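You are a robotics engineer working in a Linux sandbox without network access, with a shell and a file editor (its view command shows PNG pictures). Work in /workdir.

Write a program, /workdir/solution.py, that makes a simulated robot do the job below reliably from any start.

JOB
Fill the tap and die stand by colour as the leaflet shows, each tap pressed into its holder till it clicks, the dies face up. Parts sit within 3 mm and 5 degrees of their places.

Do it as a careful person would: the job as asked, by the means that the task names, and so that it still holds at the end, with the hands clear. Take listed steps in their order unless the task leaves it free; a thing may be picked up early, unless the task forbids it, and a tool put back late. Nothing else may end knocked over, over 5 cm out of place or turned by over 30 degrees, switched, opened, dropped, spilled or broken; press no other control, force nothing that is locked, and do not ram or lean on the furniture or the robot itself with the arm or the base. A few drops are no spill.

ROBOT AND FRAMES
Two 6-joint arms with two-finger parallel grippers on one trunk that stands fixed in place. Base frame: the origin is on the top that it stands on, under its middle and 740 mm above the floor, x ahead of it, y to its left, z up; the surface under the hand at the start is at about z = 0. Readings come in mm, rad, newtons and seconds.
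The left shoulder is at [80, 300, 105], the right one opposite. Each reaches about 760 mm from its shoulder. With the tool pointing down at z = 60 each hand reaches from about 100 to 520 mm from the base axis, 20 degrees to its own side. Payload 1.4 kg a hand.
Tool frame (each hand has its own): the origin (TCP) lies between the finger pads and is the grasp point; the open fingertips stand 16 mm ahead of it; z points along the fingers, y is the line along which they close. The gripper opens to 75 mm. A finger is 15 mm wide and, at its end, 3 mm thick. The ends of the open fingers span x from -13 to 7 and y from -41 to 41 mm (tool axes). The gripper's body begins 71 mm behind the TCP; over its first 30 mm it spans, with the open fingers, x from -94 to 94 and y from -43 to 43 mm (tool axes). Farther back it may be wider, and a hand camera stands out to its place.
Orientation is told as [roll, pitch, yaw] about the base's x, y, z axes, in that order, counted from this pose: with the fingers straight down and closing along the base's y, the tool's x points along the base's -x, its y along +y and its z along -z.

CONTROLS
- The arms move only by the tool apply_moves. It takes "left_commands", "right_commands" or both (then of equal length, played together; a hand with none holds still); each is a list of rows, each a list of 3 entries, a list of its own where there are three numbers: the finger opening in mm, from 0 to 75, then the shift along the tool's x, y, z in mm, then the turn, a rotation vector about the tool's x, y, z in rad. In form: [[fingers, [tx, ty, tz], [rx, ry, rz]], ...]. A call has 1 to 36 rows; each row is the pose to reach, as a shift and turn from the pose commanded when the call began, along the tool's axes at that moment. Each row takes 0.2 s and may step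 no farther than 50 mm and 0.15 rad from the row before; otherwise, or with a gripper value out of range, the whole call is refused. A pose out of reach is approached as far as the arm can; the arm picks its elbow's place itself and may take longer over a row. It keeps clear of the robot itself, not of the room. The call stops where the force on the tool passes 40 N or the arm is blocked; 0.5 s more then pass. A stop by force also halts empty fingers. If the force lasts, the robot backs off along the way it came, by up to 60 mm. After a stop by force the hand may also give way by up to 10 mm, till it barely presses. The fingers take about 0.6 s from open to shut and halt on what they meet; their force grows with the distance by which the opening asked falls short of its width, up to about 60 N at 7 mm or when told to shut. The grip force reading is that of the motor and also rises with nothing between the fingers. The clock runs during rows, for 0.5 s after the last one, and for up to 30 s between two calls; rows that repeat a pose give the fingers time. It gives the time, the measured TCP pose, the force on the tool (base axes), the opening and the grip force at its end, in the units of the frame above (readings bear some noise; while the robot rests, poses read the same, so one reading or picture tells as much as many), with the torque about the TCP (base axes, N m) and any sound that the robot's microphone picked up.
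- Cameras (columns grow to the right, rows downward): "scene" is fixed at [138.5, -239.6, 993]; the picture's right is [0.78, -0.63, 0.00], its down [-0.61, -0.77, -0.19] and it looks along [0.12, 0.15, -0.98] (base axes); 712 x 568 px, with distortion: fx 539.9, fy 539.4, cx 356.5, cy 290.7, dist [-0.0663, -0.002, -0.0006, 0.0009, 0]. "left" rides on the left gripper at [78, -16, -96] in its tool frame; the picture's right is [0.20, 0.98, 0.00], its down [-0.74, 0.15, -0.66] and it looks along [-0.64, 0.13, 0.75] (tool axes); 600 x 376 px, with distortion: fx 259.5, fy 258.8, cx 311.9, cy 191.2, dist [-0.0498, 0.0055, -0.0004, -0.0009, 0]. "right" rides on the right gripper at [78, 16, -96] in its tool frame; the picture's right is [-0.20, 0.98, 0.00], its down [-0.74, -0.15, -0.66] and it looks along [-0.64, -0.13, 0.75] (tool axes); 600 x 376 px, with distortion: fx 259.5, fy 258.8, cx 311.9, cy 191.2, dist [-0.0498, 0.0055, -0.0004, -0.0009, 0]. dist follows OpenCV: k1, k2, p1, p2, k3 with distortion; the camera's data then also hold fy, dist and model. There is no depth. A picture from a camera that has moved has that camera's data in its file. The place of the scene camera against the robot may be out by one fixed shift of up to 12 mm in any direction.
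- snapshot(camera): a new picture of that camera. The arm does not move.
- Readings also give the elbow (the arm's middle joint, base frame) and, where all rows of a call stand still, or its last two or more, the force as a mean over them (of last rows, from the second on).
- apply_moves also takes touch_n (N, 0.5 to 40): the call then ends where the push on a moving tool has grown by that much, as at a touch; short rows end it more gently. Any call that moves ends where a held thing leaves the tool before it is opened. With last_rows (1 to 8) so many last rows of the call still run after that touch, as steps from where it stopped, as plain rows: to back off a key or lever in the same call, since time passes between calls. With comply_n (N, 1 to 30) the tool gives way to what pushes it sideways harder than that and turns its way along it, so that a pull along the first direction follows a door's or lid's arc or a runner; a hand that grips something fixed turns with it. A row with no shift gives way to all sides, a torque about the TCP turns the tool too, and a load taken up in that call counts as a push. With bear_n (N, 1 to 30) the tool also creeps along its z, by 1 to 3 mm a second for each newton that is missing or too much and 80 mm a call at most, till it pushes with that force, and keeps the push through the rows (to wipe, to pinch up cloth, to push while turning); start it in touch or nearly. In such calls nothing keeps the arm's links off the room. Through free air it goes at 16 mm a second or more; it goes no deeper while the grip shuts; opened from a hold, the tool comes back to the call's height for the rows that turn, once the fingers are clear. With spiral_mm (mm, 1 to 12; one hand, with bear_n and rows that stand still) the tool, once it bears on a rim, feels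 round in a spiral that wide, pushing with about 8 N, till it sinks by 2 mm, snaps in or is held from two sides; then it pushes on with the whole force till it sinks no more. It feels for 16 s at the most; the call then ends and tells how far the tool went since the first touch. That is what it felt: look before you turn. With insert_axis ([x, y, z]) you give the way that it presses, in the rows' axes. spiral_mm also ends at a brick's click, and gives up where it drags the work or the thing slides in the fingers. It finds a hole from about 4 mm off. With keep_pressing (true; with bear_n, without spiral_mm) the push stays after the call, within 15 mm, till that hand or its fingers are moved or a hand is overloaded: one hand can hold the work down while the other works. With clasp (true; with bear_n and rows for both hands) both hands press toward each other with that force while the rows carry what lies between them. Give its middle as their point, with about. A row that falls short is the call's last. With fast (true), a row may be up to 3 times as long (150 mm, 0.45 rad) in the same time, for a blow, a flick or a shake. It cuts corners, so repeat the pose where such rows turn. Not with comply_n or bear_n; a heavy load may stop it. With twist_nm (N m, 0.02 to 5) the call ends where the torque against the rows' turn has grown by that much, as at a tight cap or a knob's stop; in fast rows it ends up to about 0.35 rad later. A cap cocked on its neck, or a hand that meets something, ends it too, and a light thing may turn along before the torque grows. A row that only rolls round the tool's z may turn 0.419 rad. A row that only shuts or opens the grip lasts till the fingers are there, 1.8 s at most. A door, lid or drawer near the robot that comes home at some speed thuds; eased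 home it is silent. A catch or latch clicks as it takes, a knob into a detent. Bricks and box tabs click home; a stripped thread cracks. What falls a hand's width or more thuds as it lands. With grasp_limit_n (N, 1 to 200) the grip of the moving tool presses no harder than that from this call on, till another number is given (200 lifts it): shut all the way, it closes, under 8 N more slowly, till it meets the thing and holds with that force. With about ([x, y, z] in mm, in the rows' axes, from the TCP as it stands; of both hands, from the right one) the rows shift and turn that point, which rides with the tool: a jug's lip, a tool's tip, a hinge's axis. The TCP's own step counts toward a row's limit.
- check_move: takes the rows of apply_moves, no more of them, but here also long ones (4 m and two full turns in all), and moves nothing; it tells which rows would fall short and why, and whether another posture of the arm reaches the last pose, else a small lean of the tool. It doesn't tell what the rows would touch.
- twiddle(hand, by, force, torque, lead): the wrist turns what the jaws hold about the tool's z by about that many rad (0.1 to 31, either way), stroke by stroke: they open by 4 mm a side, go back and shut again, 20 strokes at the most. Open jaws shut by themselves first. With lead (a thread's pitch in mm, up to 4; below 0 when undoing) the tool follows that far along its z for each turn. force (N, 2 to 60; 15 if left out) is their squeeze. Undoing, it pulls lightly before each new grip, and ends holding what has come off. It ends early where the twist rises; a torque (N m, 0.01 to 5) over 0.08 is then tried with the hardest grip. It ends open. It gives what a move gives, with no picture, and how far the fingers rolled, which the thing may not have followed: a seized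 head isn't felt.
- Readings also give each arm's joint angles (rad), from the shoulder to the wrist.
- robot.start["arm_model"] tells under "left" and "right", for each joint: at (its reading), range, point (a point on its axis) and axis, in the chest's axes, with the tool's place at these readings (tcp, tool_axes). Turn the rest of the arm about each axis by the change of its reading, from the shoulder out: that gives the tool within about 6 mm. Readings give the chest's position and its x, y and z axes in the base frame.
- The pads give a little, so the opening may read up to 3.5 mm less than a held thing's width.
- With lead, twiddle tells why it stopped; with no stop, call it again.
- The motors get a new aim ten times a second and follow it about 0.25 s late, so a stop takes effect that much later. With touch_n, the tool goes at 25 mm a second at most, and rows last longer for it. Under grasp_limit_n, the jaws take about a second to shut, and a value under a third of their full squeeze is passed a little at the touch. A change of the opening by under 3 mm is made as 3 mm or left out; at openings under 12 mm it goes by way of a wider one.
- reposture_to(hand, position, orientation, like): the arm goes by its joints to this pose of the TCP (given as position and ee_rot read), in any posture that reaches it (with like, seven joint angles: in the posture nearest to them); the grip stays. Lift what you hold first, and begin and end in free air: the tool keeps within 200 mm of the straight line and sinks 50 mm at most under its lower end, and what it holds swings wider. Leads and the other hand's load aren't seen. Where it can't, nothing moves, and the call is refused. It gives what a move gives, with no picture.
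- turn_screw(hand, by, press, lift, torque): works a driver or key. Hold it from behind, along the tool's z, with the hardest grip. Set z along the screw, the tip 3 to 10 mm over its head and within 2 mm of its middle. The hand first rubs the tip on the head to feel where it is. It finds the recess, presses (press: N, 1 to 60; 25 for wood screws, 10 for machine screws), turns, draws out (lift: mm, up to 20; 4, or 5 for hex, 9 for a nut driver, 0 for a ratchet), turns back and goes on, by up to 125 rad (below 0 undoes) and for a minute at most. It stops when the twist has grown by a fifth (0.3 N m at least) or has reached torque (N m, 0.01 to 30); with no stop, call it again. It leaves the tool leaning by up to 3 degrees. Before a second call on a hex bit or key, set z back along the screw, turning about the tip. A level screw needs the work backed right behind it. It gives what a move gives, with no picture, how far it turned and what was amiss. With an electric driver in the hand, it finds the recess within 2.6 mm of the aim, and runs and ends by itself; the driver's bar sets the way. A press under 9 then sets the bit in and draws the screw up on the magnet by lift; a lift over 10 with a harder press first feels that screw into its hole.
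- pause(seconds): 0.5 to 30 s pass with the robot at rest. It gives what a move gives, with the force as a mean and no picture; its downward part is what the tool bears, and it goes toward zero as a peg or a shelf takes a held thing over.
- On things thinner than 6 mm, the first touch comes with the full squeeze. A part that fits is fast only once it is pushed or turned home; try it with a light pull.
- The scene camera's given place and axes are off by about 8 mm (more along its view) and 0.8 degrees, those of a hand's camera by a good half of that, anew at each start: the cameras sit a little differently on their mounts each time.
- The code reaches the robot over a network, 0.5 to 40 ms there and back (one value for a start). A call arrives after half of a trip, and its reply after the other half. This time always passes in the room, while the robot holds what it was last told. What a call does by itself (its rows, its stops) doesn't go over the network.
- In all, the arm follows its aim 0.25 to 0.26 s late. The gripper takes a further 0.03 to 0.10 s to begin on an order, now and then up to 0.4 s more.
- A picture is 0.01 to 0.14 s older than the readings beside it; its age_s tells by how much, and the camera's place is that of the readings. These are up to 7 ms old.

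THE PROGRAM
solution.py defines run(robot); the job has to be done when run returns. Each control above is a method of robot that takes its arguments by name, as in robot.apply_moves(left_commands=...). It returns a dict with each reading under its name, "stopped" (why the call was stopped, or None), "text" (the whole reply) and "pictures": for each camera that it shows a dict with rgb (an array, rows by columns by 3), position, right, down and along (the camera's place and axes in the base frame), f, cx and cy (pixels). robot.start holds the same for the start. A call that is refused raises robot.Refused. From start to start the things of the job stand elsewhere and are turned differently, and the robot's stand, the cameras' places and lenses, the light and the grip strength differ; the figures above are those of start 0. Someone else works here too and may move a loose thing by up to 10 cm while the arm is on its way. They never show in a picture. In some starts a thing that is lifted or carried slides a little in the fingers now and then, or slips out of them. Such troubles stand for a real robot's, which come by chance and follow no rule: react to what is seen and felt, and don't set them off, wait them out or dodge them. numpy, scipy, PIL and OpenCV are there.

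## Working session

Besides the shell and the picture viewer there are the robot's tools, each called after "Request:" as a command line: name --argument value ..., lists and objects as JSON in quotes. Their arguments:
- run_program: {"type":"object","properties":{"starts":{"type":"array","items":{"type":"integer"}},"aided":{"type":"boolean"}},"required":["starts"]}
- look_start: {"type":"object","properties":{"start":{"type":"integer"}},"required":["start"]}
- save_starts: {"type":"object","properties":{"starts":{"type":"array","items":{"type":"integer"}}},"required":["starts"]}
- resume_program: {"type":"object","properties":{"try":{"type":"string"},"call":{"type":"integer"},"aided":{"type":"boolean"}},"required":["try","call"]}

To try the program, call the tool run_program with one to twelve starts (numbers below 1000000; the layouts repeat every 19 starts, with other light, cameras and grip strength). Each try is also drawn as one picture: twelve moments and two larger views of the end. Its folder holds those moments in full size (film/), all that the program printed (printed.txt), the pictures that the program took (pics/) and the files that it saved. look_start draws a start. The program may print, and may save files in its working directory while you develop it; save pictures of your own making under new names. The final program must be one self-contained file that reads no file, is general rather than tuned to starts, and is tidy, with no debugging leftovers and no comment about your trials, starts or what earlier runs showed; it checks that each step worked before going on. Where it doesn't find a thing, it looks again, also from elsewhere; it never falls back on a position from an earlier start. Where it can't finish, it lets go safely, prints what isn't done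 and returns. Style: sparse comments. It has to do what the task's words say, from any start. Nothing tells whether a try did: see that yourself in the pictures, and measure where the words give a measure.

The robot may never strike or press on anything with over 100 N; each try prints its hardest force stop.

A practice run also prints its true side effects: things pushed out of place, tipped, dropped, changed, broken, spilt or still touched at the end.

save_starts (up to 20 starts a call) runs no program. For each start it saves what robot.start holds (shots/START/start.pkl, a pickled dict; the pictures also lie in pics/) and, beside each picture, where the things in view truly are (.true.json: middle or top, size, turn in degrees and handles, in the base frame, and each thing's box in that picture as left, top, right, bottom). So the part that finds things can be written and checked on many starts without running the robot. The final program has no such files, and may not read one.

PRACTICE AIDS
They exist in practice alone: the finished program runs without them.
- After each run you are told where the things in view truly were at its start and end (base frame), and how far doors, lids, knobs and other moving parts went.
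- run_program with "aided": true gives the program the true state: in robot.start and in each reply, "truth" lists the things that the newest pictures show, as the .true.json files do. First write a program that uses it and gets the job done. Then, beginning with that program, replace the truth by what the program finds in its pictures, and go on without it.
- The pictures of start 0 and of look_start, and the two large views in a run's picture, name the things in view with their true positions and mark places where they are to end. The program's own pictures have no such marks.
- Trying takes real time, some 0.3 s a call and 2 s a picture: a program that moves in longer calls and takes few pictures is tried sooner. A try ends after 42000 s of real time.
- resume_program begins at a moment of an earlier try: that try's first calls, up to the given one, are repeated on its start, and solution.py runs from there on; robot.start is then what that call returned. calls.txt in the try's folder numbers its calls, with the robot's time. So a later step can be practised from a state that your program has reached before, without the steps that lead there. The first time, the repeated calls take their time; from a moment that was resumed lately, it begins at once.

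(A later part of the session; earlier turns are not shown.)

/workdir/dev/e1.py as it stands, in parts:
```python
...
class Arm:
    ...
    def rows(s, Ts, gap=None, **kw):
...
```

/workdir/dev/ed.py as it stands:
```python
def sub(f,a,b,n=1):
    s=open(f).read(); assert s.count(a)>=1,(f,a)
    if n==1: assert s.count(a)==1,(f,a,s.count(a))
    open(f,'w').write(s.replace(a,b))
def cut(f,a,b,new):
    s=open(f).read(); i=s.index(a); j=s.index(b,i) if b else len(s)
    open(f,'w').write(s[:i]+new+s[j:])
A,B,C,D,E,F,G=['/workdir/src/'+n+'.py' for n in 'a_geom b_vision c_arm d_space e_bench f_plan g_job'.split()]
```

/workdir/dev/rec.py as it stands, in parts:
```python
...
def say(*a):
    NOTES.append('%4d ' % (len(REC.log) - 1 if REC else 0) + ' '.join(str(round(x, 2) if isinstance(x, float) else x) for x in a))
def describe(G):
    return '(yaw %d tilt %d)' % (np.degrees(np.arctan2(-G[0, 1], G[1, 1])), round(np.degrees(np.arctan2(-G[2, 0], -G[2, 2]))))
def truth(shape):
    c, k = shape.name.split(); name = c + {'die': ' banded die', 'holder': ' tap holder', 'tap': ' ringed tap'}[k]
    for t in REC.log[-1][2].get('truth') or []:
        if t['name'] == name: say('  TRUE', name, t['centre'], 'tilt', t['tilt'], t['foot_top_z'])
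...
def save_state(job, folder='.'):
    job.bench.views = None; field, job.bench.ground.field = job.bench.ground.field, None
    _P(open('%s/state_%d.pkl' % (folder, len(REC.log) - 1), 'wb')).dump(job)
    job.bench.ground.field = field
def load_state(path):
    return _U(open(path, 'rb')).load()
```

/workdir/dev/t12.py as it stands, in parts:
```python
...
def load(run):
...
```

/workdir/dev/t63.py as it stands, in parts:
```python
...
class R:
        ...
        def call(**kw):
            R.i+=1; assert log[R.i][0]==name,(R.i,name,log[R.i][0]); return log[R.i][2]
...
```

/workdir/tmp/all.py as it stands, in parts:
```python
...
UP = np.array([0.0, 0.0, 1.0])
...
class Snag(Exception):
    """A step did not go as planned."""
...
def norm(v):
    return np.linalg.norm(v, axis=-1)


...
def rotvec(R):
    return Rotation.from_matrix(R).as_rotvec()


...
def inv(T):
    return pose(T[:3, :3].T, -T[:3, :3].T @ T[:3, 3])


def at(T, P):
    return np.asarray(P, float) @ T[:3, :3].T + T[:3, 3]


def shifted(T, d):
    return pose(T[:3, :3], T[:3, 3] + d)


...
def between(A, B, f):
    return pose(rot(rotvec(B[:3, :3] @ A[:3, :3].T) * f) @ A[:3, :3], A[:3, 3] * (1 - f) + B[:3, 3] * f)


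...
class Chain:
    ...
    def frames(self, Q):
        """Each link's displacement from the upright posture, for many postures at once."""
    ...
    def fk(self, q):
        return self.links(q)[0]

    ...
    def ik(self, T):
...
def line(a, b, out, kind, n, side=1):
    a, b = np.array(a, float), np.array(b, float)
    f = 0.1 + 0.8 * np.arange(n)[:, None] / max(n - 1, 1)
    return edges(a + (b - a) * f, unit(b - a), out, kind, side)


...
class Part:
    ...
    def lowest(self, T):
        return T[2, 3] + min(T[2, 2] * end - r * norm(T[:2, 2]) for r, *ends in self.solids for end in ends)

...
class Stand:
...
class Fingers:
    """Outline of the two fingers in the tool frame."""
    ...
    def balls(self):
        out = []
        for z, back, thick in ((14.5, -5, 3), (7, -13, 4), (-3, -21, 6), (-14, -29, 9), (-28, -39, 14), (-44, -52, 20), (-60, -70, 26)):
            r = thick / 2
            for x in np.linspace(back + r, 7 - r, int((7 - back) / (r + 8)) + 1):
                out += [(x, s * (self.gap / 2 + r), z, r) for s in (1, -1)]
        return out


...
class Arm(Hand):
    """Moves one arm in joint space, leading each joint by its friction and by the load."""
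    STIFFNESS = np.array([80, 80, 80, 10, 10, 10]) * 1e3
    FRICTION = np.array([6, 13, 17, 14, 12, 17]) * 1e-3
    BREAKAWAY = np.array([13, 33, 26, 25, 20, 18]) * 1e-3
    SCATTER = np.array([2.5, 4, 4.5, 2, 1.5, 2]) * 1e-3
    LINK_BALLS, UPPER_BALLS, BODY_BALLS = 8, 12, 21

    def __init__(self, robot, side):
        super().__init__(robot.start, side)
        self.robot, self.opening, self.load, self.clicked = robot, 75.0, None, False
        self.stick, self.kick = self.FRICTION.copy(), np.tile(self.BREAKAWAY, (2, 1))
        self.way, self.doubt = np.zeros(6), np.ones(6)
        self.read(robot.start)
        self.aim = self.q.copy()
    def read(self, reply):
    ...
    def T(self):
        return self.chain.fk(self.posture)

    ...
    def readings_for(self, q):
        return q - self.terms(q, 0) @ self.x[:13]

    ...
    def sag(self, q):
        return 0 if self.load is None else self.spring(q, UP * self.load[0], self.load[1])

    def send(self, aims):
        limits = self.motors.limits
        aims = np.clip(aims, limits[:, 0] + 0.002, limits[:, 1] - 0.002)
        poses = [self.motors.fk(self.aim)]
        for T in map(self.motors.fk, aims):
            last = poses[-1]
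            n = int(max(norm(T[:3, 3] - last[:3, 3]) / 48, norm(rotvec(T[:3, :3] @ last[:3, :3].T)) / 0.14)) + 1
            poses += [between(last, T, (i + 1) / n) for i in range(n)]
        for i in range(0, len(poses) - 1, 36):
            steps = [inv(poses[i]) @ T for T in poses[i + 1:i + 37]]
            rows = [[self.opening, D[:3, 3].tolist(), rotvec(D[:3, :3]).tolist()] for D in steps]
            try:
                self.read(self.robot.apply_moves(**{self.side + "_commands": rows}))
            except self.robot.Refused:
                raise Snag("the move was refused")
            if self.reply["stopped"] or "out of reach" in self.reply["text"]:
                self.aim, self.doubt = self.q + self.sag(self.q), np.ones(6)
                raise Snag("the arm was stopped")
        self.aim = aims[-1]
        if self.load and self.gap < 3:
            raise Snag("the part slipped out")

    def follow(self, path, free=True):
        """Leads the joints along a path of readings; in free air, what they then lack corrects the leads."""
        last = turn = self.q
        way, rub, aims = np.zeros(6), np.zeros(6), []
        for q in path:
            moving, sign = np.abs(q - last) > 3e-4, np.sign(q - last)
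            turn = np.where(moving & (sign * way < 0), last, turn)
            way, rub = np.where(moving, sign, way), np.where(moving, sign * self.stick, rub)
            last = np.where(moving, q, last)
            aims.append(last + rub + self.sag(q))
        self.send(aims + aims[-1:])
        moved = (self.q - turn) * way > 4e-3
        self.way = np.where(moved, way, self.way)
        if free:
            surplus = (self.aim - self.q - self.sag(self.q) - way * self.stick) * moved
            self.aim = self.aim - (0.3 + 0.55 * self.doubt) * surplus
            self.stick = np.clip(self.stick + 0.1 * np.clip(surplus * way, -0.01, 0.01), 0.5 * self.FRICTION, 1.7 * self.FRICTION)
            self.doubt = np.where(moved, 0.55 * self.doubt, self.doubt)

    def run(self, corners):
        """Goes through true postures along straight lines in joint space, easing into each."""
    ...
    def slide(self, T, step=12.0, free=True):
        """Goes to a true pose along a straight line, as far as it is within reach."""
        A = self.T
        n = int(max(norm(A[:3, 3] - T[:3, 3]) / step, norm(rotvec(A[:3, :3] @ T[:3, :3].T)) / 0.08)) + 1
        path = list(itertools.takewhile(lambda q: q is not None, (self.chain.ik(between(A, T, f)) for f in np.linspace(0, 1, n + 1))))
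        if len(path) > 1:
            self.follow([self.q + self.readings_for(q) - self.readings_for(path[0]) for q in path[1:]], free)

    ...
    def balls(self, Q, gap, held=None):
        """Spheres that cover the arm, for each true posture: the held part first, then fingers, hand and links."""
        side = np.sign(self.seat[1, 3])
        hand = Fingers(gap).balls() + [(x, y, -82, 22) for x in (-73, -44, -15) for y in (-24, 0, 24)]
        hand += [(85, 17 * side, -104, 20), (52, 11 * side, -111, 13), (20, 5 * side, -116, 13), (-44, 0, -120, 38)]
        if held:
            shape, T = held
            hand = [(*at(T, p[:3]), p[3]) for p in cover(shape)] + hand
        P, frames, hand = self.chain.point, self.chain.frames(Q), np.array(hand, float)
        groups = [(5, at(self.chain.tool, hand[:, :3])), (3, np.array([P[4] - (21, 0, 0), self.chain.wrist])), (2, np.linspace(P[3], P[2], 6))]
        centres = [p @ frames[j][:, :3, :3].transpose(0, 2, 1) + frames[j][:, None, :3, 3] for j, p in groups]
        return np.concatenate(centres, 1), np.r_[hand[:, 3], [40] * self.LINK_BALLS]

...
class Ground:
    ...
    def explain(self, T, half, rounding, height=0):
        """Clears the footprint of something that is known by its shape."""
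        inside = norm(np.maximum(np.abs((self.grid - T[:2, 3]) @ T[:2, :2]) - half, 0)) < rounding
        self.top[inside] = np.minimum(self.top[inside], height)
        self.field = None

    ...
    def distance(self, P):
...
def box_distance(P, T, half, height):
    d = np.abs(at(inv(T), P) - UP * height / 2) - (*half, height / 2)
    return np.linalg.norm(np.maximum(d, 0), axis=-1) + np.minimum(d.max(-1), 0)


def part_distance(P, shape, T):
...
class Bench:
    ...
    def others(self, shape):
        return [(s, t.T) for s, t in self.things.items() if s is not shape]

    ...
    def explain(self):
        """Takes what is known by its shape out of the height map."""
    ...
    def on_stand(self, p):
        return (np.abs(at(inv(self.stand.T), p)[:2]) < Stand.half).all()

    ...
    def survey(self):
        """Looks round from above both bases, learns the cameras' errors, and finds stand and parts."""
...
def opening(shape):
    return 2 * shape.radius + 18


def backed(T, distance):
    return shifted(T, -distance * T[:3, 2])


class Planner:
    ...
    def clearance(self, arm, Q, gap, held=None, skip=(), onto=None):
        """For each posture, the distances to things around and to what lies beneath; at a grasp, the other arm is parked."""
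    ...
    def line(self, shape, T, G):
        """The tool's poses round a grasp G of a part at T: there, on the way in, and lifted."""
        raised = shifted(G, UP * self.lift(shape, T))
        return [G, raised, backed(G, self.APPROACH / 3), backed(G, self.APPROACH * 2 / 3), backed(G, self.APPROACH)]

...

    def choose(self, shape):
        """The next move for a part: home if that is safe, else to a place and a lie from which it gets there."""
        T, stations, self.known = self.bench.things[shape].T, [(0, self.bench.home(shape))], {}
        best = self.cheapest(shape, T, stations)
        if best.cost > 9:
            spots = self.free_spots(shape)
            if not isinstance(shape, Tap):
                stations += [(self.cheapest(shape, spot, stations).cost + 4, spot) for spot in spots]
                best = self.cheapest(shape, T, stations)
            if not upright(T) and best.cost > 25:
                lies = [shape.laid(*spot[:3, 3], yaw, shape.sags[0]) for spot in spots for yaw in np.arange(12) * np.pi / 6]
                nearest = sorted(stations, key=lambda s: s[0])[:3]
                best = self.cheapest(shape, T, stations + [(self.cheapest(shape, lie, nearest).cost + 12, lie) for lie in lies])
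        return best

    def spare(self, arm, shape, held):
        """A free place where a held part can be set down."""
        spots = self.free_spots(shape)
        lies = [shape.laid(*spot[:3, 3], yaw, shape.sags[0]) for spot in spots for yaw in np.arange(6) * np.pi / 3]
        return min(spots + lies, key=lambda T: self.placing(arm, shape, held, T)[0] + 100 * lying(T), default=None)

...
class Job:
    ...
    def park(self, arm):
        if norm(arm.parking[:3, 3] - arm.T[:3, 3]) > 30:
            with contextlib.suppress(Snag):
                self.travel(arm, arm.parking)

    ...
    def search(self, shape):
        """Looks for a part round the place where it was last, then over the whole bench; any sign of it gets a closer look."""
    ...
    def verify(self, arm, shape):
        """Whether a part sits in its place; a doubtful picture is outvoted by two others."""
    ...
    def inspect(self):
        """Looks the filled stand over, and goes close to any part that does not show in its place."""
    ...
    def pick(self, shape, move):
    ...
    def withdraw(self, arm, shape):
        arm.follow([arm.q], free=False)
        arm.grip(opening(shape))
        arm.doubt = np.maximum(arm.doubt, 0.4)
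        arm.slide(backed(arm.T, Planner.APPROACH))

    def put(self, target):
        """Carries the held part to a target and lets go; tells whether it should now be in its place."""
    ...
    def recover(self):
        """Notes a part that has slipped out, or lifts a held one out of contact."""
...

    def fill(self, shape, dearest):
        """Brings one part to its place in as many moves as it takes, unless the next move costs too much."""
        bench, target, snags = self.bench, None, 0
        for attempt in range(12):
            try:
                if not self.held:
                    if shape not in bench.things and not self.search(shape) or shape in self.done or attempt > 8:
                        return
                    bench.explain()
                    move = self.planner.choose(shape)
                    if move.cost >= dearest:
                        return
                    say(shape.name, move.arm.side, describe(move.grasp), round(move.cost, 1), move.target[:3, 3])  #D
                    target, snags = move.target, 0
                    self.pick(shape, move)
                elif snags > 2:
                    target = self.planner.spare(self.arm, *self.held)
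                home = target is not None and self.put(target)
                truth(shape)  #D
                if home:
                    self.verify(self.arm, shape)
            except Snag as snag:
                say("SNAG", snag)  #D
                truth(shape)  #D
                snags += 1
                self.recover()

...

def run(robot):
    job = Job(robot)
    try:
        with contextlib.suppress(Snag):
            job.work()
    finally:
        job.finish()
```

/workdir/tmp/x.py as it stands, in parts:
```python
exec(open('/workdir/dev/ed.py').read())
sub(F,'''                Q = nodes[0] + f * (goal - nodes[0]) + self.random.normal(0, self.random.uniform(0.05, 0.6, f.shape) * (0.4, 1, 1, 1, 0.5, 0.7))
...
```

```bash
cd /workdir && export OMP_NUM_THREADS=1 OPENBLAS_NUM_THREADS=1; cat > dev/t68.py <<'E'
exec(open('/workdir/dev/lib.py').read())
log=pickle.load(open('/workdir/runs/023_start300/log.pkl','rb'))
class R: start=log[0][2]
arm=Arm(R,'left'); arm.x=arm.x*0
B,OK=pickle.load(open('/workdir/tmp/body.pkl','rb'))
C,r=arm.balls(B,73); m=(norm(C[...,:2])-r).min(1)
F=B[m>55]; O=OK[OK[:,2]>2.1]
P=np.mgrid[-100:101:20,-60:61:20,-200:21:20].reshape(3,-1).T.astype(float)
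def X(Q,j):
    fr=arm.chain.frames(Q); T=fr[5]@arm.chain.tool
    if j>=0: T=np.linalg.inv(fr[j])@T
    return (P@T[:,:3,:3].transpose(0,2,1)+T[:,None,:3,3]).astype(np.float32)
print(arm.chain.point)
cands=[(-1,np.array([x,y,z])) for x in (20,60,100) for y in (200,250,300) for z in (0,30,60,105)]
cands+=[(0,np.array([x,300,z])) for x in (40,80,120) for z in (30,70,110,150)]
cands+=[(1,arm.chain.point[1]+(arm.chain.point[2]-arm.chain.point[1])*f) for f in (0,.15,.3,.5,.7)]
cands+=[(2,arm.chain.point[2]+(arm.chain.point[3]-arm.chain.point[2])*f) for f in (.3,.5,.7,1)]
XF={j:X(F,j) for j in (-1,0,1,2)}; XO={j:X(O,j) for j in (-1,0,1,2)}
D=[(j,c,norm(XF[j]-c.astype(np.float32)),np.percentile(norm(XO[j]-c.astype(np.float32)),0.2,axis=0)) for j,c in cands]
left=np.ones(len(F),bool)
for it in range(5):
    sc=[((df[left]<lo+4).sum(0)) for j,c,df,lo in D]; k=np.argmax([s.max() for s in sc]); i=sc[k].argmax(); j,c,df,lo=D[k]
    print(sc[k][i],j,c,P[i],lo[i],np.percentile(df[left][:,i],[0,10,25,50,75,100]).round()); left&=df[:,i]>=lo[i]+4
    if not left.any(): break
print(F[left])
E
python3 dev/t68.py
```

```text
[[ 59.9  300.1   64.  ]
 [ 79.9  300.1  104.9 ]
 [ 79.91 300.1  368.94]
 [ 19.92 300.1  613.91]
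 [-19.6  300.1  687.94]
 [ 19.96 300.1  723.22]]
81 2 [ 19.92 300.1  613.91] [ -40.    0. -160.] 77.61289 [79. 79. 80. 80. 81. 81.]
[]
```

```bash
cd /workdir && export OMP_NUM_THREADS=1 OPENBLAS_NUM_THREADS=1; sed -i 's/np.percentile(norm(XO\[j\]-c.astype(np.float32)),0.2,axis=0)/np.percentile(norm(XO[j]-c.astype(np.float32)),2.5,axis=0)-4/' dev/t68.py; python3 dev/t68.py
```

```text
[[ 59.9  300.1   64.  ]
 [ 79.9  300.1  104.9 ]
 [ 79.91 300.1  368.94]
 [ 19.92 300.1  613.91]
 [-19.6  300.1  687.94]
 [ 19.96 300.1  723.22]]
37 -1 [ 60 250  30] [-20.   0. -60.] 133.3562 [110. 128. 132. 140. 165. 215.]
27 1 [ 79.9  300.1  184.11] [  60.  -20. -160.] 100.291626 [ 87.  94.  96.  99. 150. 188.]
10 0 [120 300  70] [-20.   0. -20.] 84.248535 [ 74.  77.  83.  86. 101. 186.]
5 -1 [ 60 200   0] [-20.  20.   0.] 86.77969 [ 63.  72.  82.  86. 103. 188.]
2 -1 [100 250   0] [ 40. -20. -80.] 129.21194 [129. 129. 130. 130. 130. 131.]
[]
```

```bash
cd /workdir && export OMP_NUM_THREADS=1 OPENBLAS_NUM_THREADS=1; rm -rf tmp/src_v4; cp -r src tmp/src_v4; cat dev/t36.py; ls tmp/b*.pkl | tr '\n' ' '; python3 - <<'E'
exec(open('dev/ed.py').read())
sub(B,"(-28, -39, 14), (-44, -52, 20), (-60, -70, 26)):","(-28, -43, 14), (-44, -66, 20), (-60, -95, 26)):")
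sub(C,"""        hand = Fingers(gap).balls() + [(x, y, -82, 22) for x in (-73, -44, -15) for y in (-24, 0, 24)]
""","""        hand = Fingers(gap).balls() + [(x, y, -70, 13) for x in (-83, -57, -30, -4) for y in (-32, -11, 11, 32)] + [(-76, 0, -92, 16), (-44, 0, -92, 30)]
""")
sub(C,"8, 12, 21","8, 12, 30")
cut(C,"    def send(self, aims):","    def follow(",'''    def rows(self, aims):
        """The commands that take the joints' aims along a path, call by call."""
        poses = [self.motors.fk(self.aim)]
        for T in map(self.motors.fk, aims):
            last = poses[-1]
            n = int(max(norm(T[:3, 3] - last[:3, 3]) / 48, norm(rotvec(T[:3, :3] @ last[:3, :3].T)) / 0.14)) + 1
            poses += [between(last, T, (i + 1) / n) for i in range(n)]
        for i in range(0, len(poses) - 1, 36):
            steps = [inv(poses[i]) @ T for T in poses[i + 1:i + 37]]
            yield {self.side + "_commands": [[self.opening, D[:3, 3].tolist(), rotvec(D[:3, :3]).tolist()] for D in steps]}

    def allows(self, T):
        """Whether the robot's own guard lets the arm fold as far as a true pose needs."""
        q = self.chain.ik(T)
        if q is None or q[2] < 2.15:
            return q is not None
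        path = np.linspace(self.aim, self.readings_for(q), 13)[1:]
        steps = [inv(self.motors.fk(self.aim)) @ self.motors.fk(q) for q in path]
        try:
            reply = self.robot.check_move(**{self.side + "_commands": [[75, D[:3, 3].tolist(), rotvec(D[:3, :3]).tolist()] for D in steps]})
        except self.robot.Refused:
            return True
        return "no clear posture" not in reply["text"]

    def send(self, aims):
        limits = self.motors.limits
        aims = np.clip(aims, limits[:, 0] + 0.002, limits[:, 1] - 0.002)
        for commands in self.rows(aims):
            try:
                self.read(self.robot.apply_moves(**commands))
            except self.robot.Refused:
                raise Snag("the move was refused")
            if self.reply["stopped"] or "out of reach" in self.reply["text"]:
                self.aim, self.doubt = self.q + self.sag(self.q), np.ones(6)
                raise Snag("the arm was stopped")
        self.aim = aims[-1]
        if self.load and self.gap < 3:
            raise Snag("the part slipped out")

''')
E
python3 - <<'E'
exec(open('/workdir/dev/ed.py').read())
# tidier: one helper for the commands
cut(C,"    def rows(self, aims):","    def follow(",'''    def commands(self, poses, opening):
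        """The rows from the first of some poses through the others."""
        steps = [inv(poses[0]) @ T for T in poses[1:]]
        return {self.side + "_commands": [[opening, D[:3, 3].tolist(), rotvec(D[:3, :3]).tolist()] for D in steps]}

    def allows(self, T):
        """Whether the robot's own guard lets the arm fold as far as a true pose needs."""
        q = self.chain.ik(T)
        if q is None or q[2] < 2.15:
            return q is not None
        poses = [self.motors.fk(q) for q in np.linspace(self.aim, self.readings_for(q), 13)]
        try:
            return "no clear posture" not in self.robot.check_move(**self.commands(poses, 75))["text"]
        except self.robot.Refused:
            return True

    def send(self, aims):
        limits = self.motors.limits
        aims = np.clip(aims, limits[:, 0] + 0.002, limits[:, 1] - 0.002)
        poses = [self.motors.fk(self.aim)]
        for T in map(self.motors.fk, aims):
            last = poses[-1]
            n = int(max(norm(T[:3, 3] - last[:3, 3]) / 48, norm(rotvec(T[:3, :3] @ last[:3, :3].T)) / 0.14)) + 1
            poses += [between(last, T, (i + 1) / n) for i in range(n)]
        for i in range(0, len(poses) - 1, 36):
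            try:
                self.read(self.robot.apply_moves(**self.commands(poses[i:i + 37], self.opening)))
            except self.robot.Refused:
                raise Snag("the move was refused")
            if self.reply["stopped"] or "out of reach" in self.reply["text"]:
                self.aim, self.doubt = self.q + self.sag(self.q), np.ones(6)
                raise Snag("the arm was stopped")
        self.aim = aims[-1]
        if self.load and self.gap < 3:
            raise Snag("the part slipped out")

''')
sub(C,"""        self.send(aims + aims[-1:])
        moved =""","""        self.send(aims + aims[-1:])
        if free and np.abs(self.q - last).max() > 0.05 + 0.03 * self.doubt.max():
            self.send(aims[:-6:-1])
            self.doubt = np.ones(6)
            raise Snag("the arm met something")
        moved =""")
E
python3 - <<'E'
import pickle,re
out=pickle.load(open('/workdir/runs/024_start300/checks.pkl','rb'))
from collections import Counter
print(Counter((bool(re.search(r'14 \(',t)),'no clear posture' in t,'another posture' in t) for Q,t in out))
import numpy as np
print(sorted(round(Q[-1][2],2) for Q,t in out if 'no clear posture' in t)[:10])
for Q,t in out:
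    if 'another posture' in t and '14 (' in t: print(Q[-1].round(2),t[26:130])
E
```

```text
exec(open('/workdir/dev/lib.py').read())
import multiprocessing as mp
def fresh(n):
    job=load_state(f'/workdir/tmp/b{n}.pkl'); b=job.bench
    for s in b.shapes: s.__init__(s.colour)
    job.planner=Planner(b); return job
def one(n):
    job=fresh(n); b=job.bench; p=job.planner; out=[]; t=time.time()
    for k in range(3):
        todo=[s for s in b.shapes[4*k:4*k+4] if s in b.things]; late=[]
        while todo:
            s=todo.pop(0); m=p.choose(s)
            if m.cost>15 and s not in late and todo: late.append(s); todo.append(s); continue
            out.append(s.name[0]+s.name.split()[1][0]+':'+(f'{m.arm.side[0]}{describe(m.grasp)[5:-1].replace(" tilt ","/")}' if m.arm else '')+f'={m.cost:.0f}'+('' if m.arm is None or b.on_stand(m.target[:3,3]) else '*'))
            b.things[s]=Thing(s,b.home(s))
    return f'{n} L{n%19} {time.time()-t:.0f}s '+' '.join(out)
if __name__=='__main__':
    with mp.get_context('fork').Pool(2) as P:
        for o in P.imap(one,[int(a) for a in sys.argv[1:]]): print(o,flush=True)
tmp/b101.pkl tmp/b102.pkl tmp/b105.pkl tmp/b112.pkl tmp/b200.pkl tmp/b201.pkl tmp/b202.pkl tmp/b203.pkl tmp/b210.pkl tmp/b215.pkl tmp/b217.pkl tmp/b223.pkl tmp/b224.pkl tmp/b230.pkl tmp/b234.pkl tmp/b239.pkl tmp/b245.pkl tmp/b95.pkl tmp/b96.pkl tmp/body.pkl Counter({(False, False, False): 422, (True, True, False): 200, (True, False, True): 76, (False, False, True): 2})
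[np.float64(1.58), np.float64(1.59), np.float64(1.61), np.float64(1.64), np.float64(1.68), np.float64(1.69), np.float64(1.72), np.float64(1.75), np.float64(1.77), np.float64(1.77)]
[ 2.2   0.06  2.16  1.08  1.77 -0.88] : row 8, 9, 10, 11, 12, 13, 14 (row 8: the arm would meet the robot's body; short by 4.0 mm and 0.035 ra
[ 2.91  0.11  2.28  1.11  1.99 -0.83] : row 5, 6, 7, 8, 9, 10, 11, 12, 13, 14 (row 5: the arm would meet the robot's body; short by 4.0 mm and
[ 2.54  0.18  2.36  1.03  2.16 -0.9 ] : row 8, 9, 10, 11, 12, 13, 14 (row 8: the arm would meet the robot's body; short by 17.0 mm and 0.175 r
[ 2.4   0.48  1.87  1.36  1.99 -0.57] : row 7, 8, 9, 10, 11, 12, 13, 14 (row 7: the arm would meet the robot's body; short by 15.0 mm and 0.12
[ 2.58  0.04  2.19  1.17  2.22 -1.15] : row 8, 9, 10, 11, 12, 13, 14 (row 8: the arm would meet the robot's body; short by 12.0 mm and 0.14 ra
[ 2.39 -0.01  2.02  0.91  1.89  0.95] : row 8, 9, 10, 11, 12, 13, 14 (row 8: the arm would meet the robot's body; short by 30.0 mm and 0.035 r
[ 2.33 -0.28  2.5   0.97  1.89 -1.41] : row 9, 10, 11, 12, 13, 14 (row 9: the arm would meet the robot's body; short by 7.0 mm and 0.087 rad; 
[ 2.24  0.05  2.16  0.83  1.26 -1.25] : row 7, 8, 9, 10, 11, 12, 13, 14 (row 7: the arm would meet the robot's body; short by 24.0 mm and 0.15
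[ 2.24 -0.09  2.08  0.87  1.29 -0.76] : row 7, 8, 9, 10, 11, 12, 13, 14 (row 7: the arm would meet the robot's body; short by 11.0 mm and 0.07
[ 2.53  0.18  2.09  1.    1.8  -1.04] : row 6, 7, 8, 9, 10, 11, 12, 13, 14 (row 6: the arm would meet the robot's body; short by 11.0 mm and 0
[ 2.76 -0.    2.04  1.19  1.86 -1.28] : row 7, 8, 9, 10, 11, 12, 13, 14 (row 7: the arm would meet the robot's body; short by 20.0 mm and 0.17
[ 2.29 -0.28  2.52  0.81  2.02  1.36] : row 9, 10, 11, 12, 13, 14 (row 9: the arm would meet the robot's body; short by 4.0 mm and 0.0 rad; an
[ 2.36  0.01  2.09  1.41  1.78 -0.49] : row 9, 10, 11, 12, 13, 14 (row 9: the arm would meet the robot's body; short by 9.0 mm and 0.087 rad; 
[ 2.21  0.23  1.85  1.09  1.61 -0.83] : row 8, 9, 10, 11, 12, 13, 14 (row 8: the arm would meet the robot's body; short by 23.0 mm and 0.14 ra
[ 2.83  0.24  2.24  1.29  1.84 -0.35] : row 5, 6, 7, 8, 9, 10, 11, 12, 13, 14 (row 5: the arm would meet the robot's body; short by 3.0 mm and
[ 2.68 -0.02  2.39  1.09  2.11 -1.  ] : row 8, 9, 10, 11, 12, 13, 14 (row 8: the arm would meet the robot's body; short by 22.0 mm and 0.244 r
[ 2.36  0.01  2.31  1.12  1.68 -0.36] : row 7, 9, 10, 11, 12, 13, 14 (row 7: the arm would meet the robot's body; short by 13.0 mm and 0.07 ra
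[ 2.17 -0.24  2.19  1.31  1.79 -1.06] : row 11, 12, 13, 14 (row 11: the arm would meet the robot's body; short by 11.0 mm and 0.157 rad; anoth
[ 2.41 -0.3   2.22  1.1   1.5  -0.53] : row 9, 10, 11, 12, 13, 14 (row 9: the arm would meet the robot's body; short by 6.0 mm and 0.035 rad; 
[ 2.39  0.07  1.79  1.39  1.28 -1.95] : row 8, 9, 10, 11, 12, 13, 14 (row 8: the arm would meet the robot's body; short by 17.0 mm and 0.14 ra
[2.39 0.07 1.97 1.15 1.78 1.82] : row 7, 8, 9, 10, 11, 12, 13, 14 (row 7: the arm would meet the robot's body; short by 18.0 mm and 0.01
[ 2.11 -0.18  2.26  1.13  1.93 -1.38] : row 11, 12, 13, 14 (row 11: the arm would meet the robot's body; short by 11.0 mm and 0.14 rad; anothe
[ 2.82  0.06  2.16  1.25  2.04 -0.91] : row 7, 8, 9, 10, 11, 12, 13, 14 (row 7: the arm would meet the robot's body; short by 12.0 mm and 0.10
[2.25 0.31 1.88 1.14 1.55 0.1 ] : row 7, 8, 9, 10, 11, 12, 13, 14 (row 7: the arm would meet the robot's body; short by 3.0 mm and 0.017
[ 2.37 -0.18  2.33  1.2   2.17  1.93] : row 9, 10, 11, 12, 13, 14 (row 9: the arm would meet the robot's body; short by 12.0 mm and 0.035 rad;
[2.17 0.05 1.9  1.18 1.72 1.53] : row 8, 9, 10, 11, 12, 13, 14 (row 8: the arm would meet the robot's body; short by 15.0 mm and 0.017 r
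[ 2.03 -0.54  2.52  0.61  2.19  0.76] : row 14 (row 14: the arm would meet the robot's body; short by 15.0 mm and 0.07 rad; another posture of
[2.32 0.03 2.01 0.98 2.1  1.33] : row 8, 9, 10, 11, 12, 13, 14 (row 8: the arm would meet the robot's body; short by 20.0 mm and 0.017 r
[ 2.27 -0.48  2.51  0.55  1.35 -0.34] : row 7, 8, 9, 10, 11, 12, 13, 14 (row 7: the arm would meet the robot's body; short by 8.0 mm and 0.035
[ 2.81 -0.09  2.28  1.34  1.78 -0.47] : row 7, 8, 9, 10, 11, 12, 13, 14 (row 7: the arm would meet the robot's body; short by 11.0 mm and 0.08
[ 2.27  0.12  2.3   1.11  2.19 -0.95] : row 9, 10, 11, 12, 13, 14 (row 9: the arm would meet the robot's body; short by 7.0 mm and 0.105 rad; 
[ 2.21 -0.09  2.17  1.13  1.76 -1.21] : row 10, 11, 12, 13, 14 (row 10: the arm would meet the robot's body; short by 11.0 mm and 0.122 rad; a
[ 2.38 -0.13  2.43  1.09  2.3   1.93] : row 9, 10, 11, 12, 13, 14 (row 9: the arm would meet the robot's body; short by 17.0 mm and 0.052 rad;
[ 2.38 -0.05  2.32  0.81  1.57  0.02] : row 7, 8, 9, 10, 11, 12, 13, 14 (row 7: the arm would meet the robot's body; short by 20.0 mm and 0.07
[ 2.35  0.3   2.04  0.97  2.   -1.2 ] : row 7, 8, 9, 10, 11, 12, 13, 14 (row 7: the arm would meet the robot's body; short by 14.0 mm and 0.12
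[ 2.26 -0.02  2.27  1.21  1.55  0.08] : row 7, 8, 9, 10, 11, 12, 13, 14 (row 7: the arm would meet the robot's body; short by 4.0 mm and 0.017
[ 1.62  0.12  2.15  1.21  1.59 -0.07] : row 12, 13, 14 (row 12: the arm would meet the robot's body; short by 13.0 mm and 0.052 rad; another p
[ 2.09 -0.41  2.23  1.06  1.08 -1.05] : row 10, 11, 12, 13, 14 (row 10: the arm would meet the robot's body; short by 4.0 mm and 0.035 rad; an
[ 2.52  0.27  1.94  1.4   1.64 -0.13] : row 6, 7, 8, 9, 10, 11, 12, 13, 14 (row 6: the arm would meet the robot's body; short by 5.0 mm and 0.
[ 2.11 -0.05  2.1   1.08  1.57  1.57] : row 8, 9, 10, 11, 12, 13, 14 (row 8: the arm would meet the robot's body; short by 7.0 mm and 0.017 ra
[ 2.44  0.2   1.87  1.21  1.87 -1.15] : row 7, 8, 9, 10, 11, 12, 13, 14 (row 7: the arm would meet the robot's body; short by 19.0 mm and 0.15
[ 2.46 -0.42  2.7   0.11  1.93  0.36] : row 7, 8, 9, 10, 11, 12, 13, 14 (row 7: the arm would meet the robot's body; short by 17.0 mm and 0.05
[ 2.62  0.04  1.96  1.38  1.8  -0.75] : row 8, 9, 10, 11, 12, 13, 14 (row 8: the arm would meet the robot's body; short by 23.0 mm and 0.192 r
[ 2.17 -0.22  2.07  1.08  1.48 -0.41] : row 8, 9, 10, 11, 12, 13, 14 (row 8: the arm would meet the robot's body; short by 10.0 mm and 0.052 r
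[ 2.36 -0.15  2.4   0.98  2.01  1.77] : row 9, 10, 11, 12, 13, 14 (row 9: the arm would meet the robot's body; short by 15.0 mm and 0.017 rad;
[ 2.46  0.19  1.83  1.28  1.77 -0.89] : row 7, 8, 9, 10, 11, 12, 13, 14 (row 7: the arm would meet the robot's body; short by 22.0 mm and 0.15
[ 2.15 -0.33  2.4   0.95  1.68  0.75] : row 9, 10, 11, 12, 13, 14 (row 9: the arm would meet the robot's body; short by 4.0 mm and 0.0 rad; an
[ 2.6   0.28  1.76  1.3   1.78 -0.8 ] : row 6, 7, 8, 9, 10, 11, 12, 13, 14 (row 6: the arm would meet the robot's body; short by 10.0 mm and 0
[ 2.53 -0.14  2.17  1.06  1.51 -0.9 ] : row 7, 8, 9, 10, 11, 12, 13, 14 (row 7: the arm would meet the robot's body; short by 5.0 mm and 0.035
[2.36 0.13 2.14 1.32 1.54 0.06] : row 7, 8, 9, 10, 11, 12, 13, 14 (row 7: the arm would meet the robot's body; short by 17.0 mm and 0.07
[ 2.28 -0.16  2.18  1.05  1.51 -0.66] : row 7, 8, 9, 10, 11, 12, 13, 14 (row 7: the arm would meet the robot's body; short by 4.0 mm and 0.017
[ 2.32  0.31  2.    1.06  1.68 -0.43] : row 7, 8, 9, 10, 11, 12, 13, 14 (row 7: the arm would meet the robot's body; short by 14.0 mm and 0.07
[ 2.61 -0.32  2.54  0.96  1.61 -0.78] : row 8, 9, 10, 11, 12, 13, 14 (row 8: the arm would meet the robot's body; short by 17.0 mm and 0.122 r
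[ 2.74 -0.03  2.25  0.96  1.91 -1.45] : row 7, 8, 9, 10, 11, 12, 13, 14 (row 7: the arm would meet the robot's body; short by 23.0 mm and 0.20
[ 2.63 -0.23  2.3   1.29  2.21  1.93] : row 8, 9, 10, 11, 12, 13, 14 (row 8: the arm would meet the robot's body; short by 15.0 mm and 0.035 r
[ 2.48  0.03  2.08  1.05  1.58 -0.3 ] : row 7, 8, 9, 10, 11, 12, 13, 14 (row 7: the arm would meet the robot's body; short by 29.0 mm and 0.14
[ 2.29  0.08  2.16  0.93  1.84 -1.48] : row 8, 9, 10, 11, 12, 13, 14 (row 8: the arm would meet the robot's body; short by 13.0 mm and 0.122 r
[ 2.68  0.22  2.23  1.22  1.72 -0.24] : row 6, 7, 8, 9, 10, 11, 12, 13, 14 (row 6: the arm would meet the robot's body; short by 23.0 mm and 0
[2.18 0.21 2.16 1.35 1.54 0.05] : row 8, 9, 10, 11, 12, 13, 14 (row 8: the arm would meet the robot's body; short by 25.0 mm and 0.122 r
[ 2.23 -0.2   2.09  1.01  1.55 -0.09] : row 8, 9, 10, 11, 12, 13, 14 (row 8: the arm would meet the robot's body; short by 14.0 mm and 0.07 ra
[ 2.39  0.39  1.96  1.38  1.86 -0.41] : row 7, 8, 9, 10, 11, 12, 13, 14 (row 7: the arm would meet the robot's body; short by 17.0 mm and 0.12
[ 2.13 -0.03  2.23  1.23  1.47  0.33] : row 8, 9, 10, 11, 12, 13, 14 (row 8: the arm would meet the robot's body; short by 10.0 mm and 0.035 r
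[ 2.48 -0.15  2.29  1.06  1.98  1.71] : row 8, 9, 10, 11, 12, 13, 14 (row 8: the arm would meet the robot's body; short by 14.0 mm and 0.017 r
[ 2.46  0.21  1.98  1.17  2.03 -1.11] : row 7, 8, 9, 10, 11, 12, 13, 14 (row 7: the arm would meet the robot's body; short by 16.0 mm and 0.15
[ 2.42  0.08  2.03  1.01  1.52 -1.14] : row 6, 7, 8, 9, 10, 11, 12, 13, 14 (row 6: the arm would meet the robot's body; short by 4.0 mm and 0.
[ 2.61 -0.22  2.35  0.99  1.55 -0.88] : row 8, 9, 10, 11, 12, 13, 14 (row 8: the arm would meet the robot's body; short by 15.0 mm and 0.105 r
[ 2.41 -0.1   2.33  0.69  1.39 -0.67] : row 6, 7, 8, 9, 10, 11, 12, 13, 14 (row 6: the arm would meet the robot's body; short by 5.0 mm and 0.
[ 2.63  0.13  2.13  1.32  2.06 -0.79] : row 8, 9, 10, 11, 12, 13, 14 (row 8: the arm would meet the robot's body; short by 17.0 mm and 0.175 r
[2.33 0.37 1.86 1.3  1.56 0.04] : row 7, 8, 9, 10, 11, 12, 13, 14 (row 7: the arm would meet the robot's body; short by 13.0 mm and 0.05
[ 2.05 -0.17  2.22  1.37  1.47  0.33] : row 11, 12, 13, 14 (row 11: the arm would meet the robot's body; short by 5.0 mm and 0.017 rad; anothe
[ 2.41  0.11  1.97  1.18  2.1  -1.35] : row 8, 9, 10, 11, 12, 13, 14 (row 8: the arm would meet the robot's body; short by 8.0 mm and 0.07 rad
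[ 2.26 -0.3   2.27  0.74  1.42 -0.31] : row 7, 8, 9, 10, 11, 12, 13, 14 (row 7: the arm would meet the robot's body; short by 3.0 mm and 0.017
[ 1.73 -0.17  2.17  1.26  1.09 -1.82] : row 11, 12, 13, 14 (row 11: the arm would meet the robot's body; short by 4.0 mm and 0.035 rad; anothe
[ 2.47  0.05  2.17  0.95  1.62 -0.93] : row 6, 7, 8, 9, 10, 11, 12, 13, 14 (row 6: the arm would meet the robot's body; short by 8.0 mm and 0.
[ 2.3  -0.41  2.26  1.02  2.2   1.13] : row 11, 12, 13, 14 (row 11: the arm would meet the robot's body; short by 3.0 mm and 0.017 rad; anothe
[ 2.19 -0.13  2.24  1.12  1.54  0.37] : row 8, 9, 10, 11, 12, 13, 14 (row 8: the arm would meet the robot's body; short by 10.0 mm and 0.035 r
```

```bash
cd /workdir && export OMP_NUM_THREADS=1 OPENBLAS_NUM_THREADS=1; python3 - <<'E'
exec(open('/workdir/dev/ed.py').read())
sub(F,'''    def choose(self, shape):
        """The next move for a part: home if''','''    def next_move(self, shape):
        """The next move for a part: home if''')
sub(F,'''    def spare(self, arm, shape, held):''','''    def choose(self, shape):
        """The best next move whose grasp the robot allows."""
        for _ in range(12):
            move = self.next_move(shape)
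            if not move.arm or all(move.arm.allows(backed(move.grasp, back)) for back in (-7, self.APPROACH)):
                break
            self.failed.append(move.grasp)
        return move

    def spare(self, arm, shape, held):''')
cut(G,"    def fill(self, shape, dearest):","def run(robot)",'''    def abandon(self):
        """Lowers the held part straight down and lets go of it."""
        arm, (shape, held) = self.arm, self.held
        with contextlib.suppress(Snag):
            T = arm.T @ held
            arm.slide(shifted(arm.T, UP * min(Stand.height * self.bench.on_stand(T[:3, 3]) - shape.lowest(T), 0)), 6, free=False)
        self.bench.last_seen[shape] = at(arm.T, held[:3, 3])
        self.held = self.witness = arm.load = None
        with contextlib.suppress(Snag):
            self.withdraw(arm, shape)

    def fill(self, shape, dearest):
        """Brings one part to its place in as many moves as it takes, unless the next move costs too much."""
        bench, move, target, snags = self.bench, None, None, 0
        for attempt in itertools.count():
            try:
                if not self.held:
                    if shape not in bench.things and not self.search(shape) or shape in self.done or attempt > 12:
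                        return
                    bench.explain()
                    move = self.planner.choose(shape)
                    if move.cost >= dearest:
                        return
                    say(shape.name, move.arm.side, describe(move.grasp), round(move.cost, 1), move.target[:3, 3])  #D
                    target, snags = move.target, 0
                    self.pick(shape, move)
                elif snags > 2:
                    target = self.planner.spare(self.arm, *self.held) if snags < 5 else None
                if target is None:
                    self.planner.failed.append(move.grasp)
                    self.abandon()
                elif self.put(target):
                    truth(shape)  #D
                    self.verify(self.arm, shape)
            except Snag as snag:
                say("SNAG", snag)  #D
                truth(shape)  #D
                snags += 1
                self.recover()
            if attempt > 20 and not self.held:
                return

    def work(self):
        bench = self.bench
        if not any(bench.survey() for _ in range(2)):
            return
        dies, holders, taps = bench.shapes[:4], bench.shapes[4:8], bench.shapes[8:]
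        for _ in range(2):
            # Awkward parts wait till their neighbours of the same step are out of the way.
            for shapes, dearest in itertools.product((dies, holders, taps), (12, np.inf)):
                for shape in shapes:
                    if shape not in self.done and (shape not in taps or holders[shape.colour] in self.done):
                        save_state(self)  #D
                        self.fill(shape, dearest)
            self.inspect()
            if len(self.done) == len(bench.shapes):
                return

    def finish(self):
        """Lets go of anything still held, and takes both hands clear."""
        if self.held:
            self.abandon()
        for arm in self.bench.arms * 2 if self.bench.stand else ():
            self.park(arm)
        left = [shape.name for shape in self.bench.shapes if shape not in self.done]
        print("Not done: " + ", ".join(left) if left else "All dies, holders and taps are in place.")


''')
E
sed -i 's/m=p.choose(s)/m=p.next_move(s)/' dev/t36.py
# first states of the recent runs serve as offline benches
for r in runs/02[0-3]_start*; do n=${r##*start}; f=$(ls $r/state_*.pkl 2>/dev/null | sort -t_ -k3 -n | head -1); [ -n "$f" ] && cp $f tmp/b$n.pkl; done
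timeout 570 python3 dev/t36.py 300 286 288 289 290 292 293 294 299 301 302 303 258 95 200 203 230 215 96 102 105 112 202 2>&1 | cut -c1-220
```

```text
300 L15 20s yd:l-4/20=6 rd:l-8/-10=13 gd:l-13/10=10* bd:l2/-10=16* yh:r-3/-10=6 rh:r-32/20=5 gh:r-3/0=4 bh:r112/0=6 yt:r78/20=3 rt:r71/10=3 gt:r47/20=3 bt:r62/20=3
286 L1 25s yd:l95/0=10 rd:l-55/20=13 gd:l-13/27=9* bd:l-8/-20=21* yh:r-13/10=3 rh:r-37/0=3 gh:r-39/-10=8 bh:r0/10=3 yt:r78/20=4 rt:r70/10=3 gt:r47/20=4 bt:r62/20=3
288 L3 15s yd:l-47/20=7 rd:r78/10=4 gd:r29/10=10 bd:l-77/0=9* yh:r-84/27=8 rh:r-17/20=5 gh:r-30/0=3 bh:r-4/10=5 yt:r31/20=4 rt:r81/20=3 gt:r38/27=6 bt:r49/20=3
289 L4 21s yd:l-73/10=5 rd:r148/0=6 gd:l-97/27=12* bd:r70/0=2 yh:r13/10=3 rh:r-32/44=10* gh:r-25/0=3 bh:r-83/40=10* yt:l-32/20=5 rt:r68/20=3 gt:r27/36=13 bt:r49/20=5
290 L5 27s rd:l-74/20=7 gd:l0/10=9* bd:l-74/-20=10* yd:l19/-10=19 yh:r21/10=2 rh:r-7/20=5 gh:r9/0=3 bh:r-10/10=3 yt:r34/20=5 rt:r72/20=3 gt:r41/32=9 bt:r52/20=3
292 L7 24s yd:l1/10=4 rd:l19/-10=11 gd:r71/27=12 bd:l144/-10=17* yh:r-78/40=12* rh:r0/10=3 gh:r31/0=3 bh:r0/10=2 yt:r68/10=4 rt:r97/20=4 gt:r49/20=3 bt:r64/20=3
293 L8 20s yd:l-39/10=5 rd:l16/10=8 gd:l3/36=10* bd:l-149/27=12* yh:r35/10=2 rh:r-14/10=4 gh:r3/0=4 bh:r-87/36=11* yt:r28/20=4 rt:r80/10=3 gt:r46/27=6 bt:r59/20=3
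294 L9 35s yd:l14/10=5 rd:r95/20=11 gd:l-10/27=9* bd:l-61/10=8* rh:r23/10=3 gh:r23/0=5 bh:r-70/44=12* yh:r-63/48=23* yt:r35/20=4 rt:r73/20=3 gt:r42/27=6 bt:r54/20=3
299 L14 21s yd:l-73/20=7 rd:r67/10=4 gd:r82/20=9 bd:l-154/40=12* yh:r-26/10=3 gh:r-8/0=2 bh:r-4/10=3 rh:r-75/48=16* yt:r27/20=4 rt:r76/20=3 gt:r35/32=9 bt:r45/20=3
301 L16 11s yd:l20/20=7 rd:r-48/0=10 gd:r23/20=6 bd:r-24/-10=8 yh:r-54/10=2 rh:r-23/20=6 gh:r25/0=2 bh:r-4/10=2 yt:r20/20=3 rt:r73/10=2 gt:r38/20=3 bt:r52/20=3
302 L17 26s rd:r18/10=5 gd:l-29/27=10* bd:l-17/0=9* yd:l-30/48=36* yh:r24/0=4 rh:r-5/20=5 gh:r-3/0=3 bh:r-77/40=11* yt:r38/20=3 rt:r90/10=3 gt:r44/20=3 bt:r57/20=3
303 L18 19s yd:l-52/32=12* rd:r7/10=7 gd:l-101/32=14* bd:r68/20=6 yh:r-36/10=2 rh:r5/20=5 gh:r34/0=2 bh:r-33/40=9* yt:r33/20=3 rt:r84/10=3 gt:r40/20=4 bt:r52/20=3
258 L11 44s yd:r23/10=5 rd:r25/10=8 gd:r29/0=10 bd:r-36/10=8 yh:r66/20=10 rh:r45/10=6 gh:r-36/10=5 bh:r0/10=3 gt:r34/20=4 yt:r-88/-20=45 bt:=inf
95 L0 16s yd:l-47/40=11* rd:l6/20=7 gd:l-10/10=11* bd:r130/10=5 yh:r8/10=2 rh:r0/20=4 gh:r86/0=4 bh:r-3/20=4 yt:r34/20=4 rt:r82/20=3 gt:r42/32=9 bt:r52/20=3
200 L10 39s rd:r93/10=7 gd:r12/20=7 bd:r70/10=3 yd:r83/44=31* yh:r-51/48=10* gh:r-52/-10=11 bh:r-67/40=10* rh:r8/40=23* yt:r30/20=4 rt:r80/10=3 gt:r37/27=6 bt:r48/20=3
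203 L13 10s yd:l-50/20=7 rd:r87/20=7 gd:l-102/32=11* bd:r94/10=4 yh:r-75/10=4 rh:r-1/10=4 gh:r-28/0=3 bh:r-9/20=6 yt:r32/20=4 rt:r82/10=3 gt:r38/27=6 bt:r50/20=3
230 L2 15s yd:l-28/20=6 rd:r60/10=4 gd:l-46/36=10* bd:r-26/-10=9 yh:r16/0=6 rh:r-25/20=5 gh:r-39/0=3 bh:r-95/36=11* yt:r24/20=5 rt:r72/20=3 gt:r31/32=9 bt:r41/20=3
215 L6 15s rd:r-11/0=5 gd:r96/0=5 bd:r84/0=3 yd:r-13/44=20* rh:r-5/10=6 gh:r-109/10=4 bh:r-26/20=8 yt:r64/10=3 rt:r1/10=3 gt:r13/20=3 bt:r20/20=3
multiprocessing.pool.RemoteTraceback: 
"""
Traceback (most recent call last):
  File "/workdir/dev/t36.py", line 8, in one
    job=fresh(n); b=job.bench; p=job.planner; out=[]; t=time.time()
  File "/workdir/dev/t36.py", line 4, in fresh
    job=load_state(f'/workdir/tmp/b{n}.pkl'); b=job.bench
                                                ^^^^^^^^^
AttributeError: 'Bench' object has no attribute 'bench'
"""

The above exception was the direct cause of the following exception:

Traceback (most recent call last):
  File "/workdir/dev/t36.py", line 19, in <module>
    for o in P.imap(one,[int(a) for a in sys.argv[1:]]): print(o,flush=True)
             ~~~~~~^^^^^^^^^^^^^^^^^^^^^^^^^^^^^^^^^^^^
AttributeError: 'Bench' object has no attribute 'bench'
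```

```bash
cd /workdir && export OMP_NUM_THREADS=1 OPENBLAS_NUM_THREADS=1; grep -h "(yaw" runs/020_start258/notes.txt | cut -c1-90; ls runs/020_start258/state*| tr '\n' ' '; echo; grep -h "(yaw" runs/023_start302/notes.txt | cut -c1-90 | head -8; cat > dev/t69.py <<'E'
exec(open('/workdir/dev/lib.py').read())
# path name... : the planner's choice from a saved state, with the tightest spot
job=load_state(sys.argv[1]); b=job.bench; p=job.planner=Planner(b); b.explain()
for nm in sys.argv[2:]:
    s=[s for s in b.shapes if s.name[0]+s.name.split()[1][0]==nm][0]
    if s not in b.things: print(nm,'unknown'); continue
    m=p.next_move(s); T=b.things[s].T
    if not m.arm: print(nm,'no move'); continue
    Q=np.array([m.arm.chain.ik(G) for G in p.line(s,T,m.grasp)])
    print(nm,T[:3,3].round(),m.arm.side,describe(m.grasp),round(m.cost,1),m.target[:3,3].round(),np.array(p.clearance(m.arm,Q,opening(s),None,[s],'table')).round().tolist(),Q[0])
    C,r=m.arm.balls(Q,opening(s)); ds={o.name:part_distance(C,o,W)-r for o,W in b.others(s)}; ds['ground']=b.ground.distance(C)-r
    if b.rack is not None: ds['rack']=box_distance(C,b.rack,b.RACK_HALF,b.RACK_HEIGHT)-r
    for k,d in ds.items():
        i=np.unravel_index(d.argmin(),d.shape)
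        if d[i]<15: print('    ',k,d[i].round(1),'pose',i[0],at(inv(m.arm.chain.fk(Q[i[0]])),C[i]).round(),C[i].round())
E
python3 dev/t69.py tmp/b302.pkl yd; python3 dev/t69.py tmp/b200.pkl yd;  python3 dev/t69.py runs/023_start300/state_148.pkl bd; python3 dev/t69.py tmp/b258.pkl yt rt gt bt
```

```text
 115 yellow tap right (yaw 91 tilt 44) 30.3 [403.5 -98.7  28. ]
 126 yellow tap right (yaw -88 tilt -30) 33.4 [403.5 -98.8  28. ]
 160 green tap right (yaw 34 tilt 20) 3.5 [ 403.4 -230.8   28. ]
runs/020_start258/state_115.pkl 
  42 red die right (yaw 18 tilt 10) 4.9 [ 339.4 -164.1   22. ]
  64 green die left (yaw -29 tilt 27) 9.5 [255.  90.   0.]
  84 green die right (yaw 39 tilt 10) 3.5 [ 339.8 -231.4   22. ]
 112 blue die left (yaw -17 tilt 0) 9.1 [210.  90.   0.]
 130 blue die right (yaw 56 tilt 10) 3.1 [ 339.8 -303.1   22. ]
 153 yellow die left (yaw -26 tilt 48) 36.1 [240.  90.   0.]
 176 yellow die right (yaw 41 tilt 10) 3.9 [339.4 -99.   22. ]
 198 yellow holder right (yaw 24 tilt 0) 3.9 [399.3 -98.9   6. ]
yd [656.   8.   0.] left (yaw -42 tilt 48) 37.0 [195.  90.   0.] [[9.0, 9.0, 10.0, 12.0, 12.0], [5.0, 19.0, 15.0, 25.0, 35.0]] [ 0.4   1.17  0.66  0.52  1.32 -0.22]
     green die 13.0 pose 0 [  85.  -17. -104.] [538.  92.  25.]
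     ground 9.4 pose 0 [-82. -37. -60.] [632. -20. 120.]
bd [ 34. 113.   0.] left (yaw 2 tilt -10) 15.7 [135. -90.   0.] [[12.0, 12.0, 12.0, 12.0, 11.0], [24.0, 38.0, 39.0, 54.0, 68.0]] [ 1.3  -0.19  2.46  0.92  1.38  1.33]
yt [402. -16.  26.] right (yaw 91 tilt 44) 30.3 [404. -99.  28.] [[7.0, 15.0, 7.0, 16.0, 27.0], [20.0, 34.0, 31.0, 41.0, 52.0]] [ 0.36  0.36  1.77  0.73  0.85 -1.12]
     yellow holder 6.7 pose 0 [ 5. 15. 14.] [388. -78.  47.]
     green holder 6.7 pose 0 [  85.   17. -104.] [ 389. -217.   77.]
rt unknown
gt [456. -28.   0.] right (yaw 34 tilt 20) 3.5 [ 403. -231.   28.] [[60.0, 92.0, 70.0, 77.0, 84.0], [71.0, 106.0, 81.0, 93.0, 106.0]] [ 0.59  0.7   0.99  1.12  1.56 -0.01]
bt no moveTraceback (most recent call last):
  File "/workdir/dev/t69.py", line 7, in <module>
    m=p.next_move(s); T=b.things[s].T
  File "/workdir/tmp/all.py", line 1577, in next_move
    best = self.cheapest(shape, T, stations)
  File "/workdir/tmp/all.py", line 1569, in cheapest
    move = self.direct(shape, T, target, best.cost - onward)
  File "/workdir/tmp/all.py", line 1544, in direct
    for cost, G in self.grasps(arm, shape, T):
                   ~~~~~~~~~~~^^^^^^^^^^^^^^^
  File "/workdir/tmp/all.py", line 1518, in grasps
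    p = shape.hold(T, tilt)
  File "/workdir/tmp/all.py", line 375, in hold
    waist, bite = self.bite(T, tilt)
                  ~~~~~~~~~^^^^^^^^^
  File "/workdir/tmp/all.py", line 409, in bite
    return self.mark, 8 if lying(T) else self.mark - max(5, 0.37 * self.height) + 2 * abs(tilt)
           ^^^^^^^^^
AttributeError: 'Die' object has no attribute 'mark'
```

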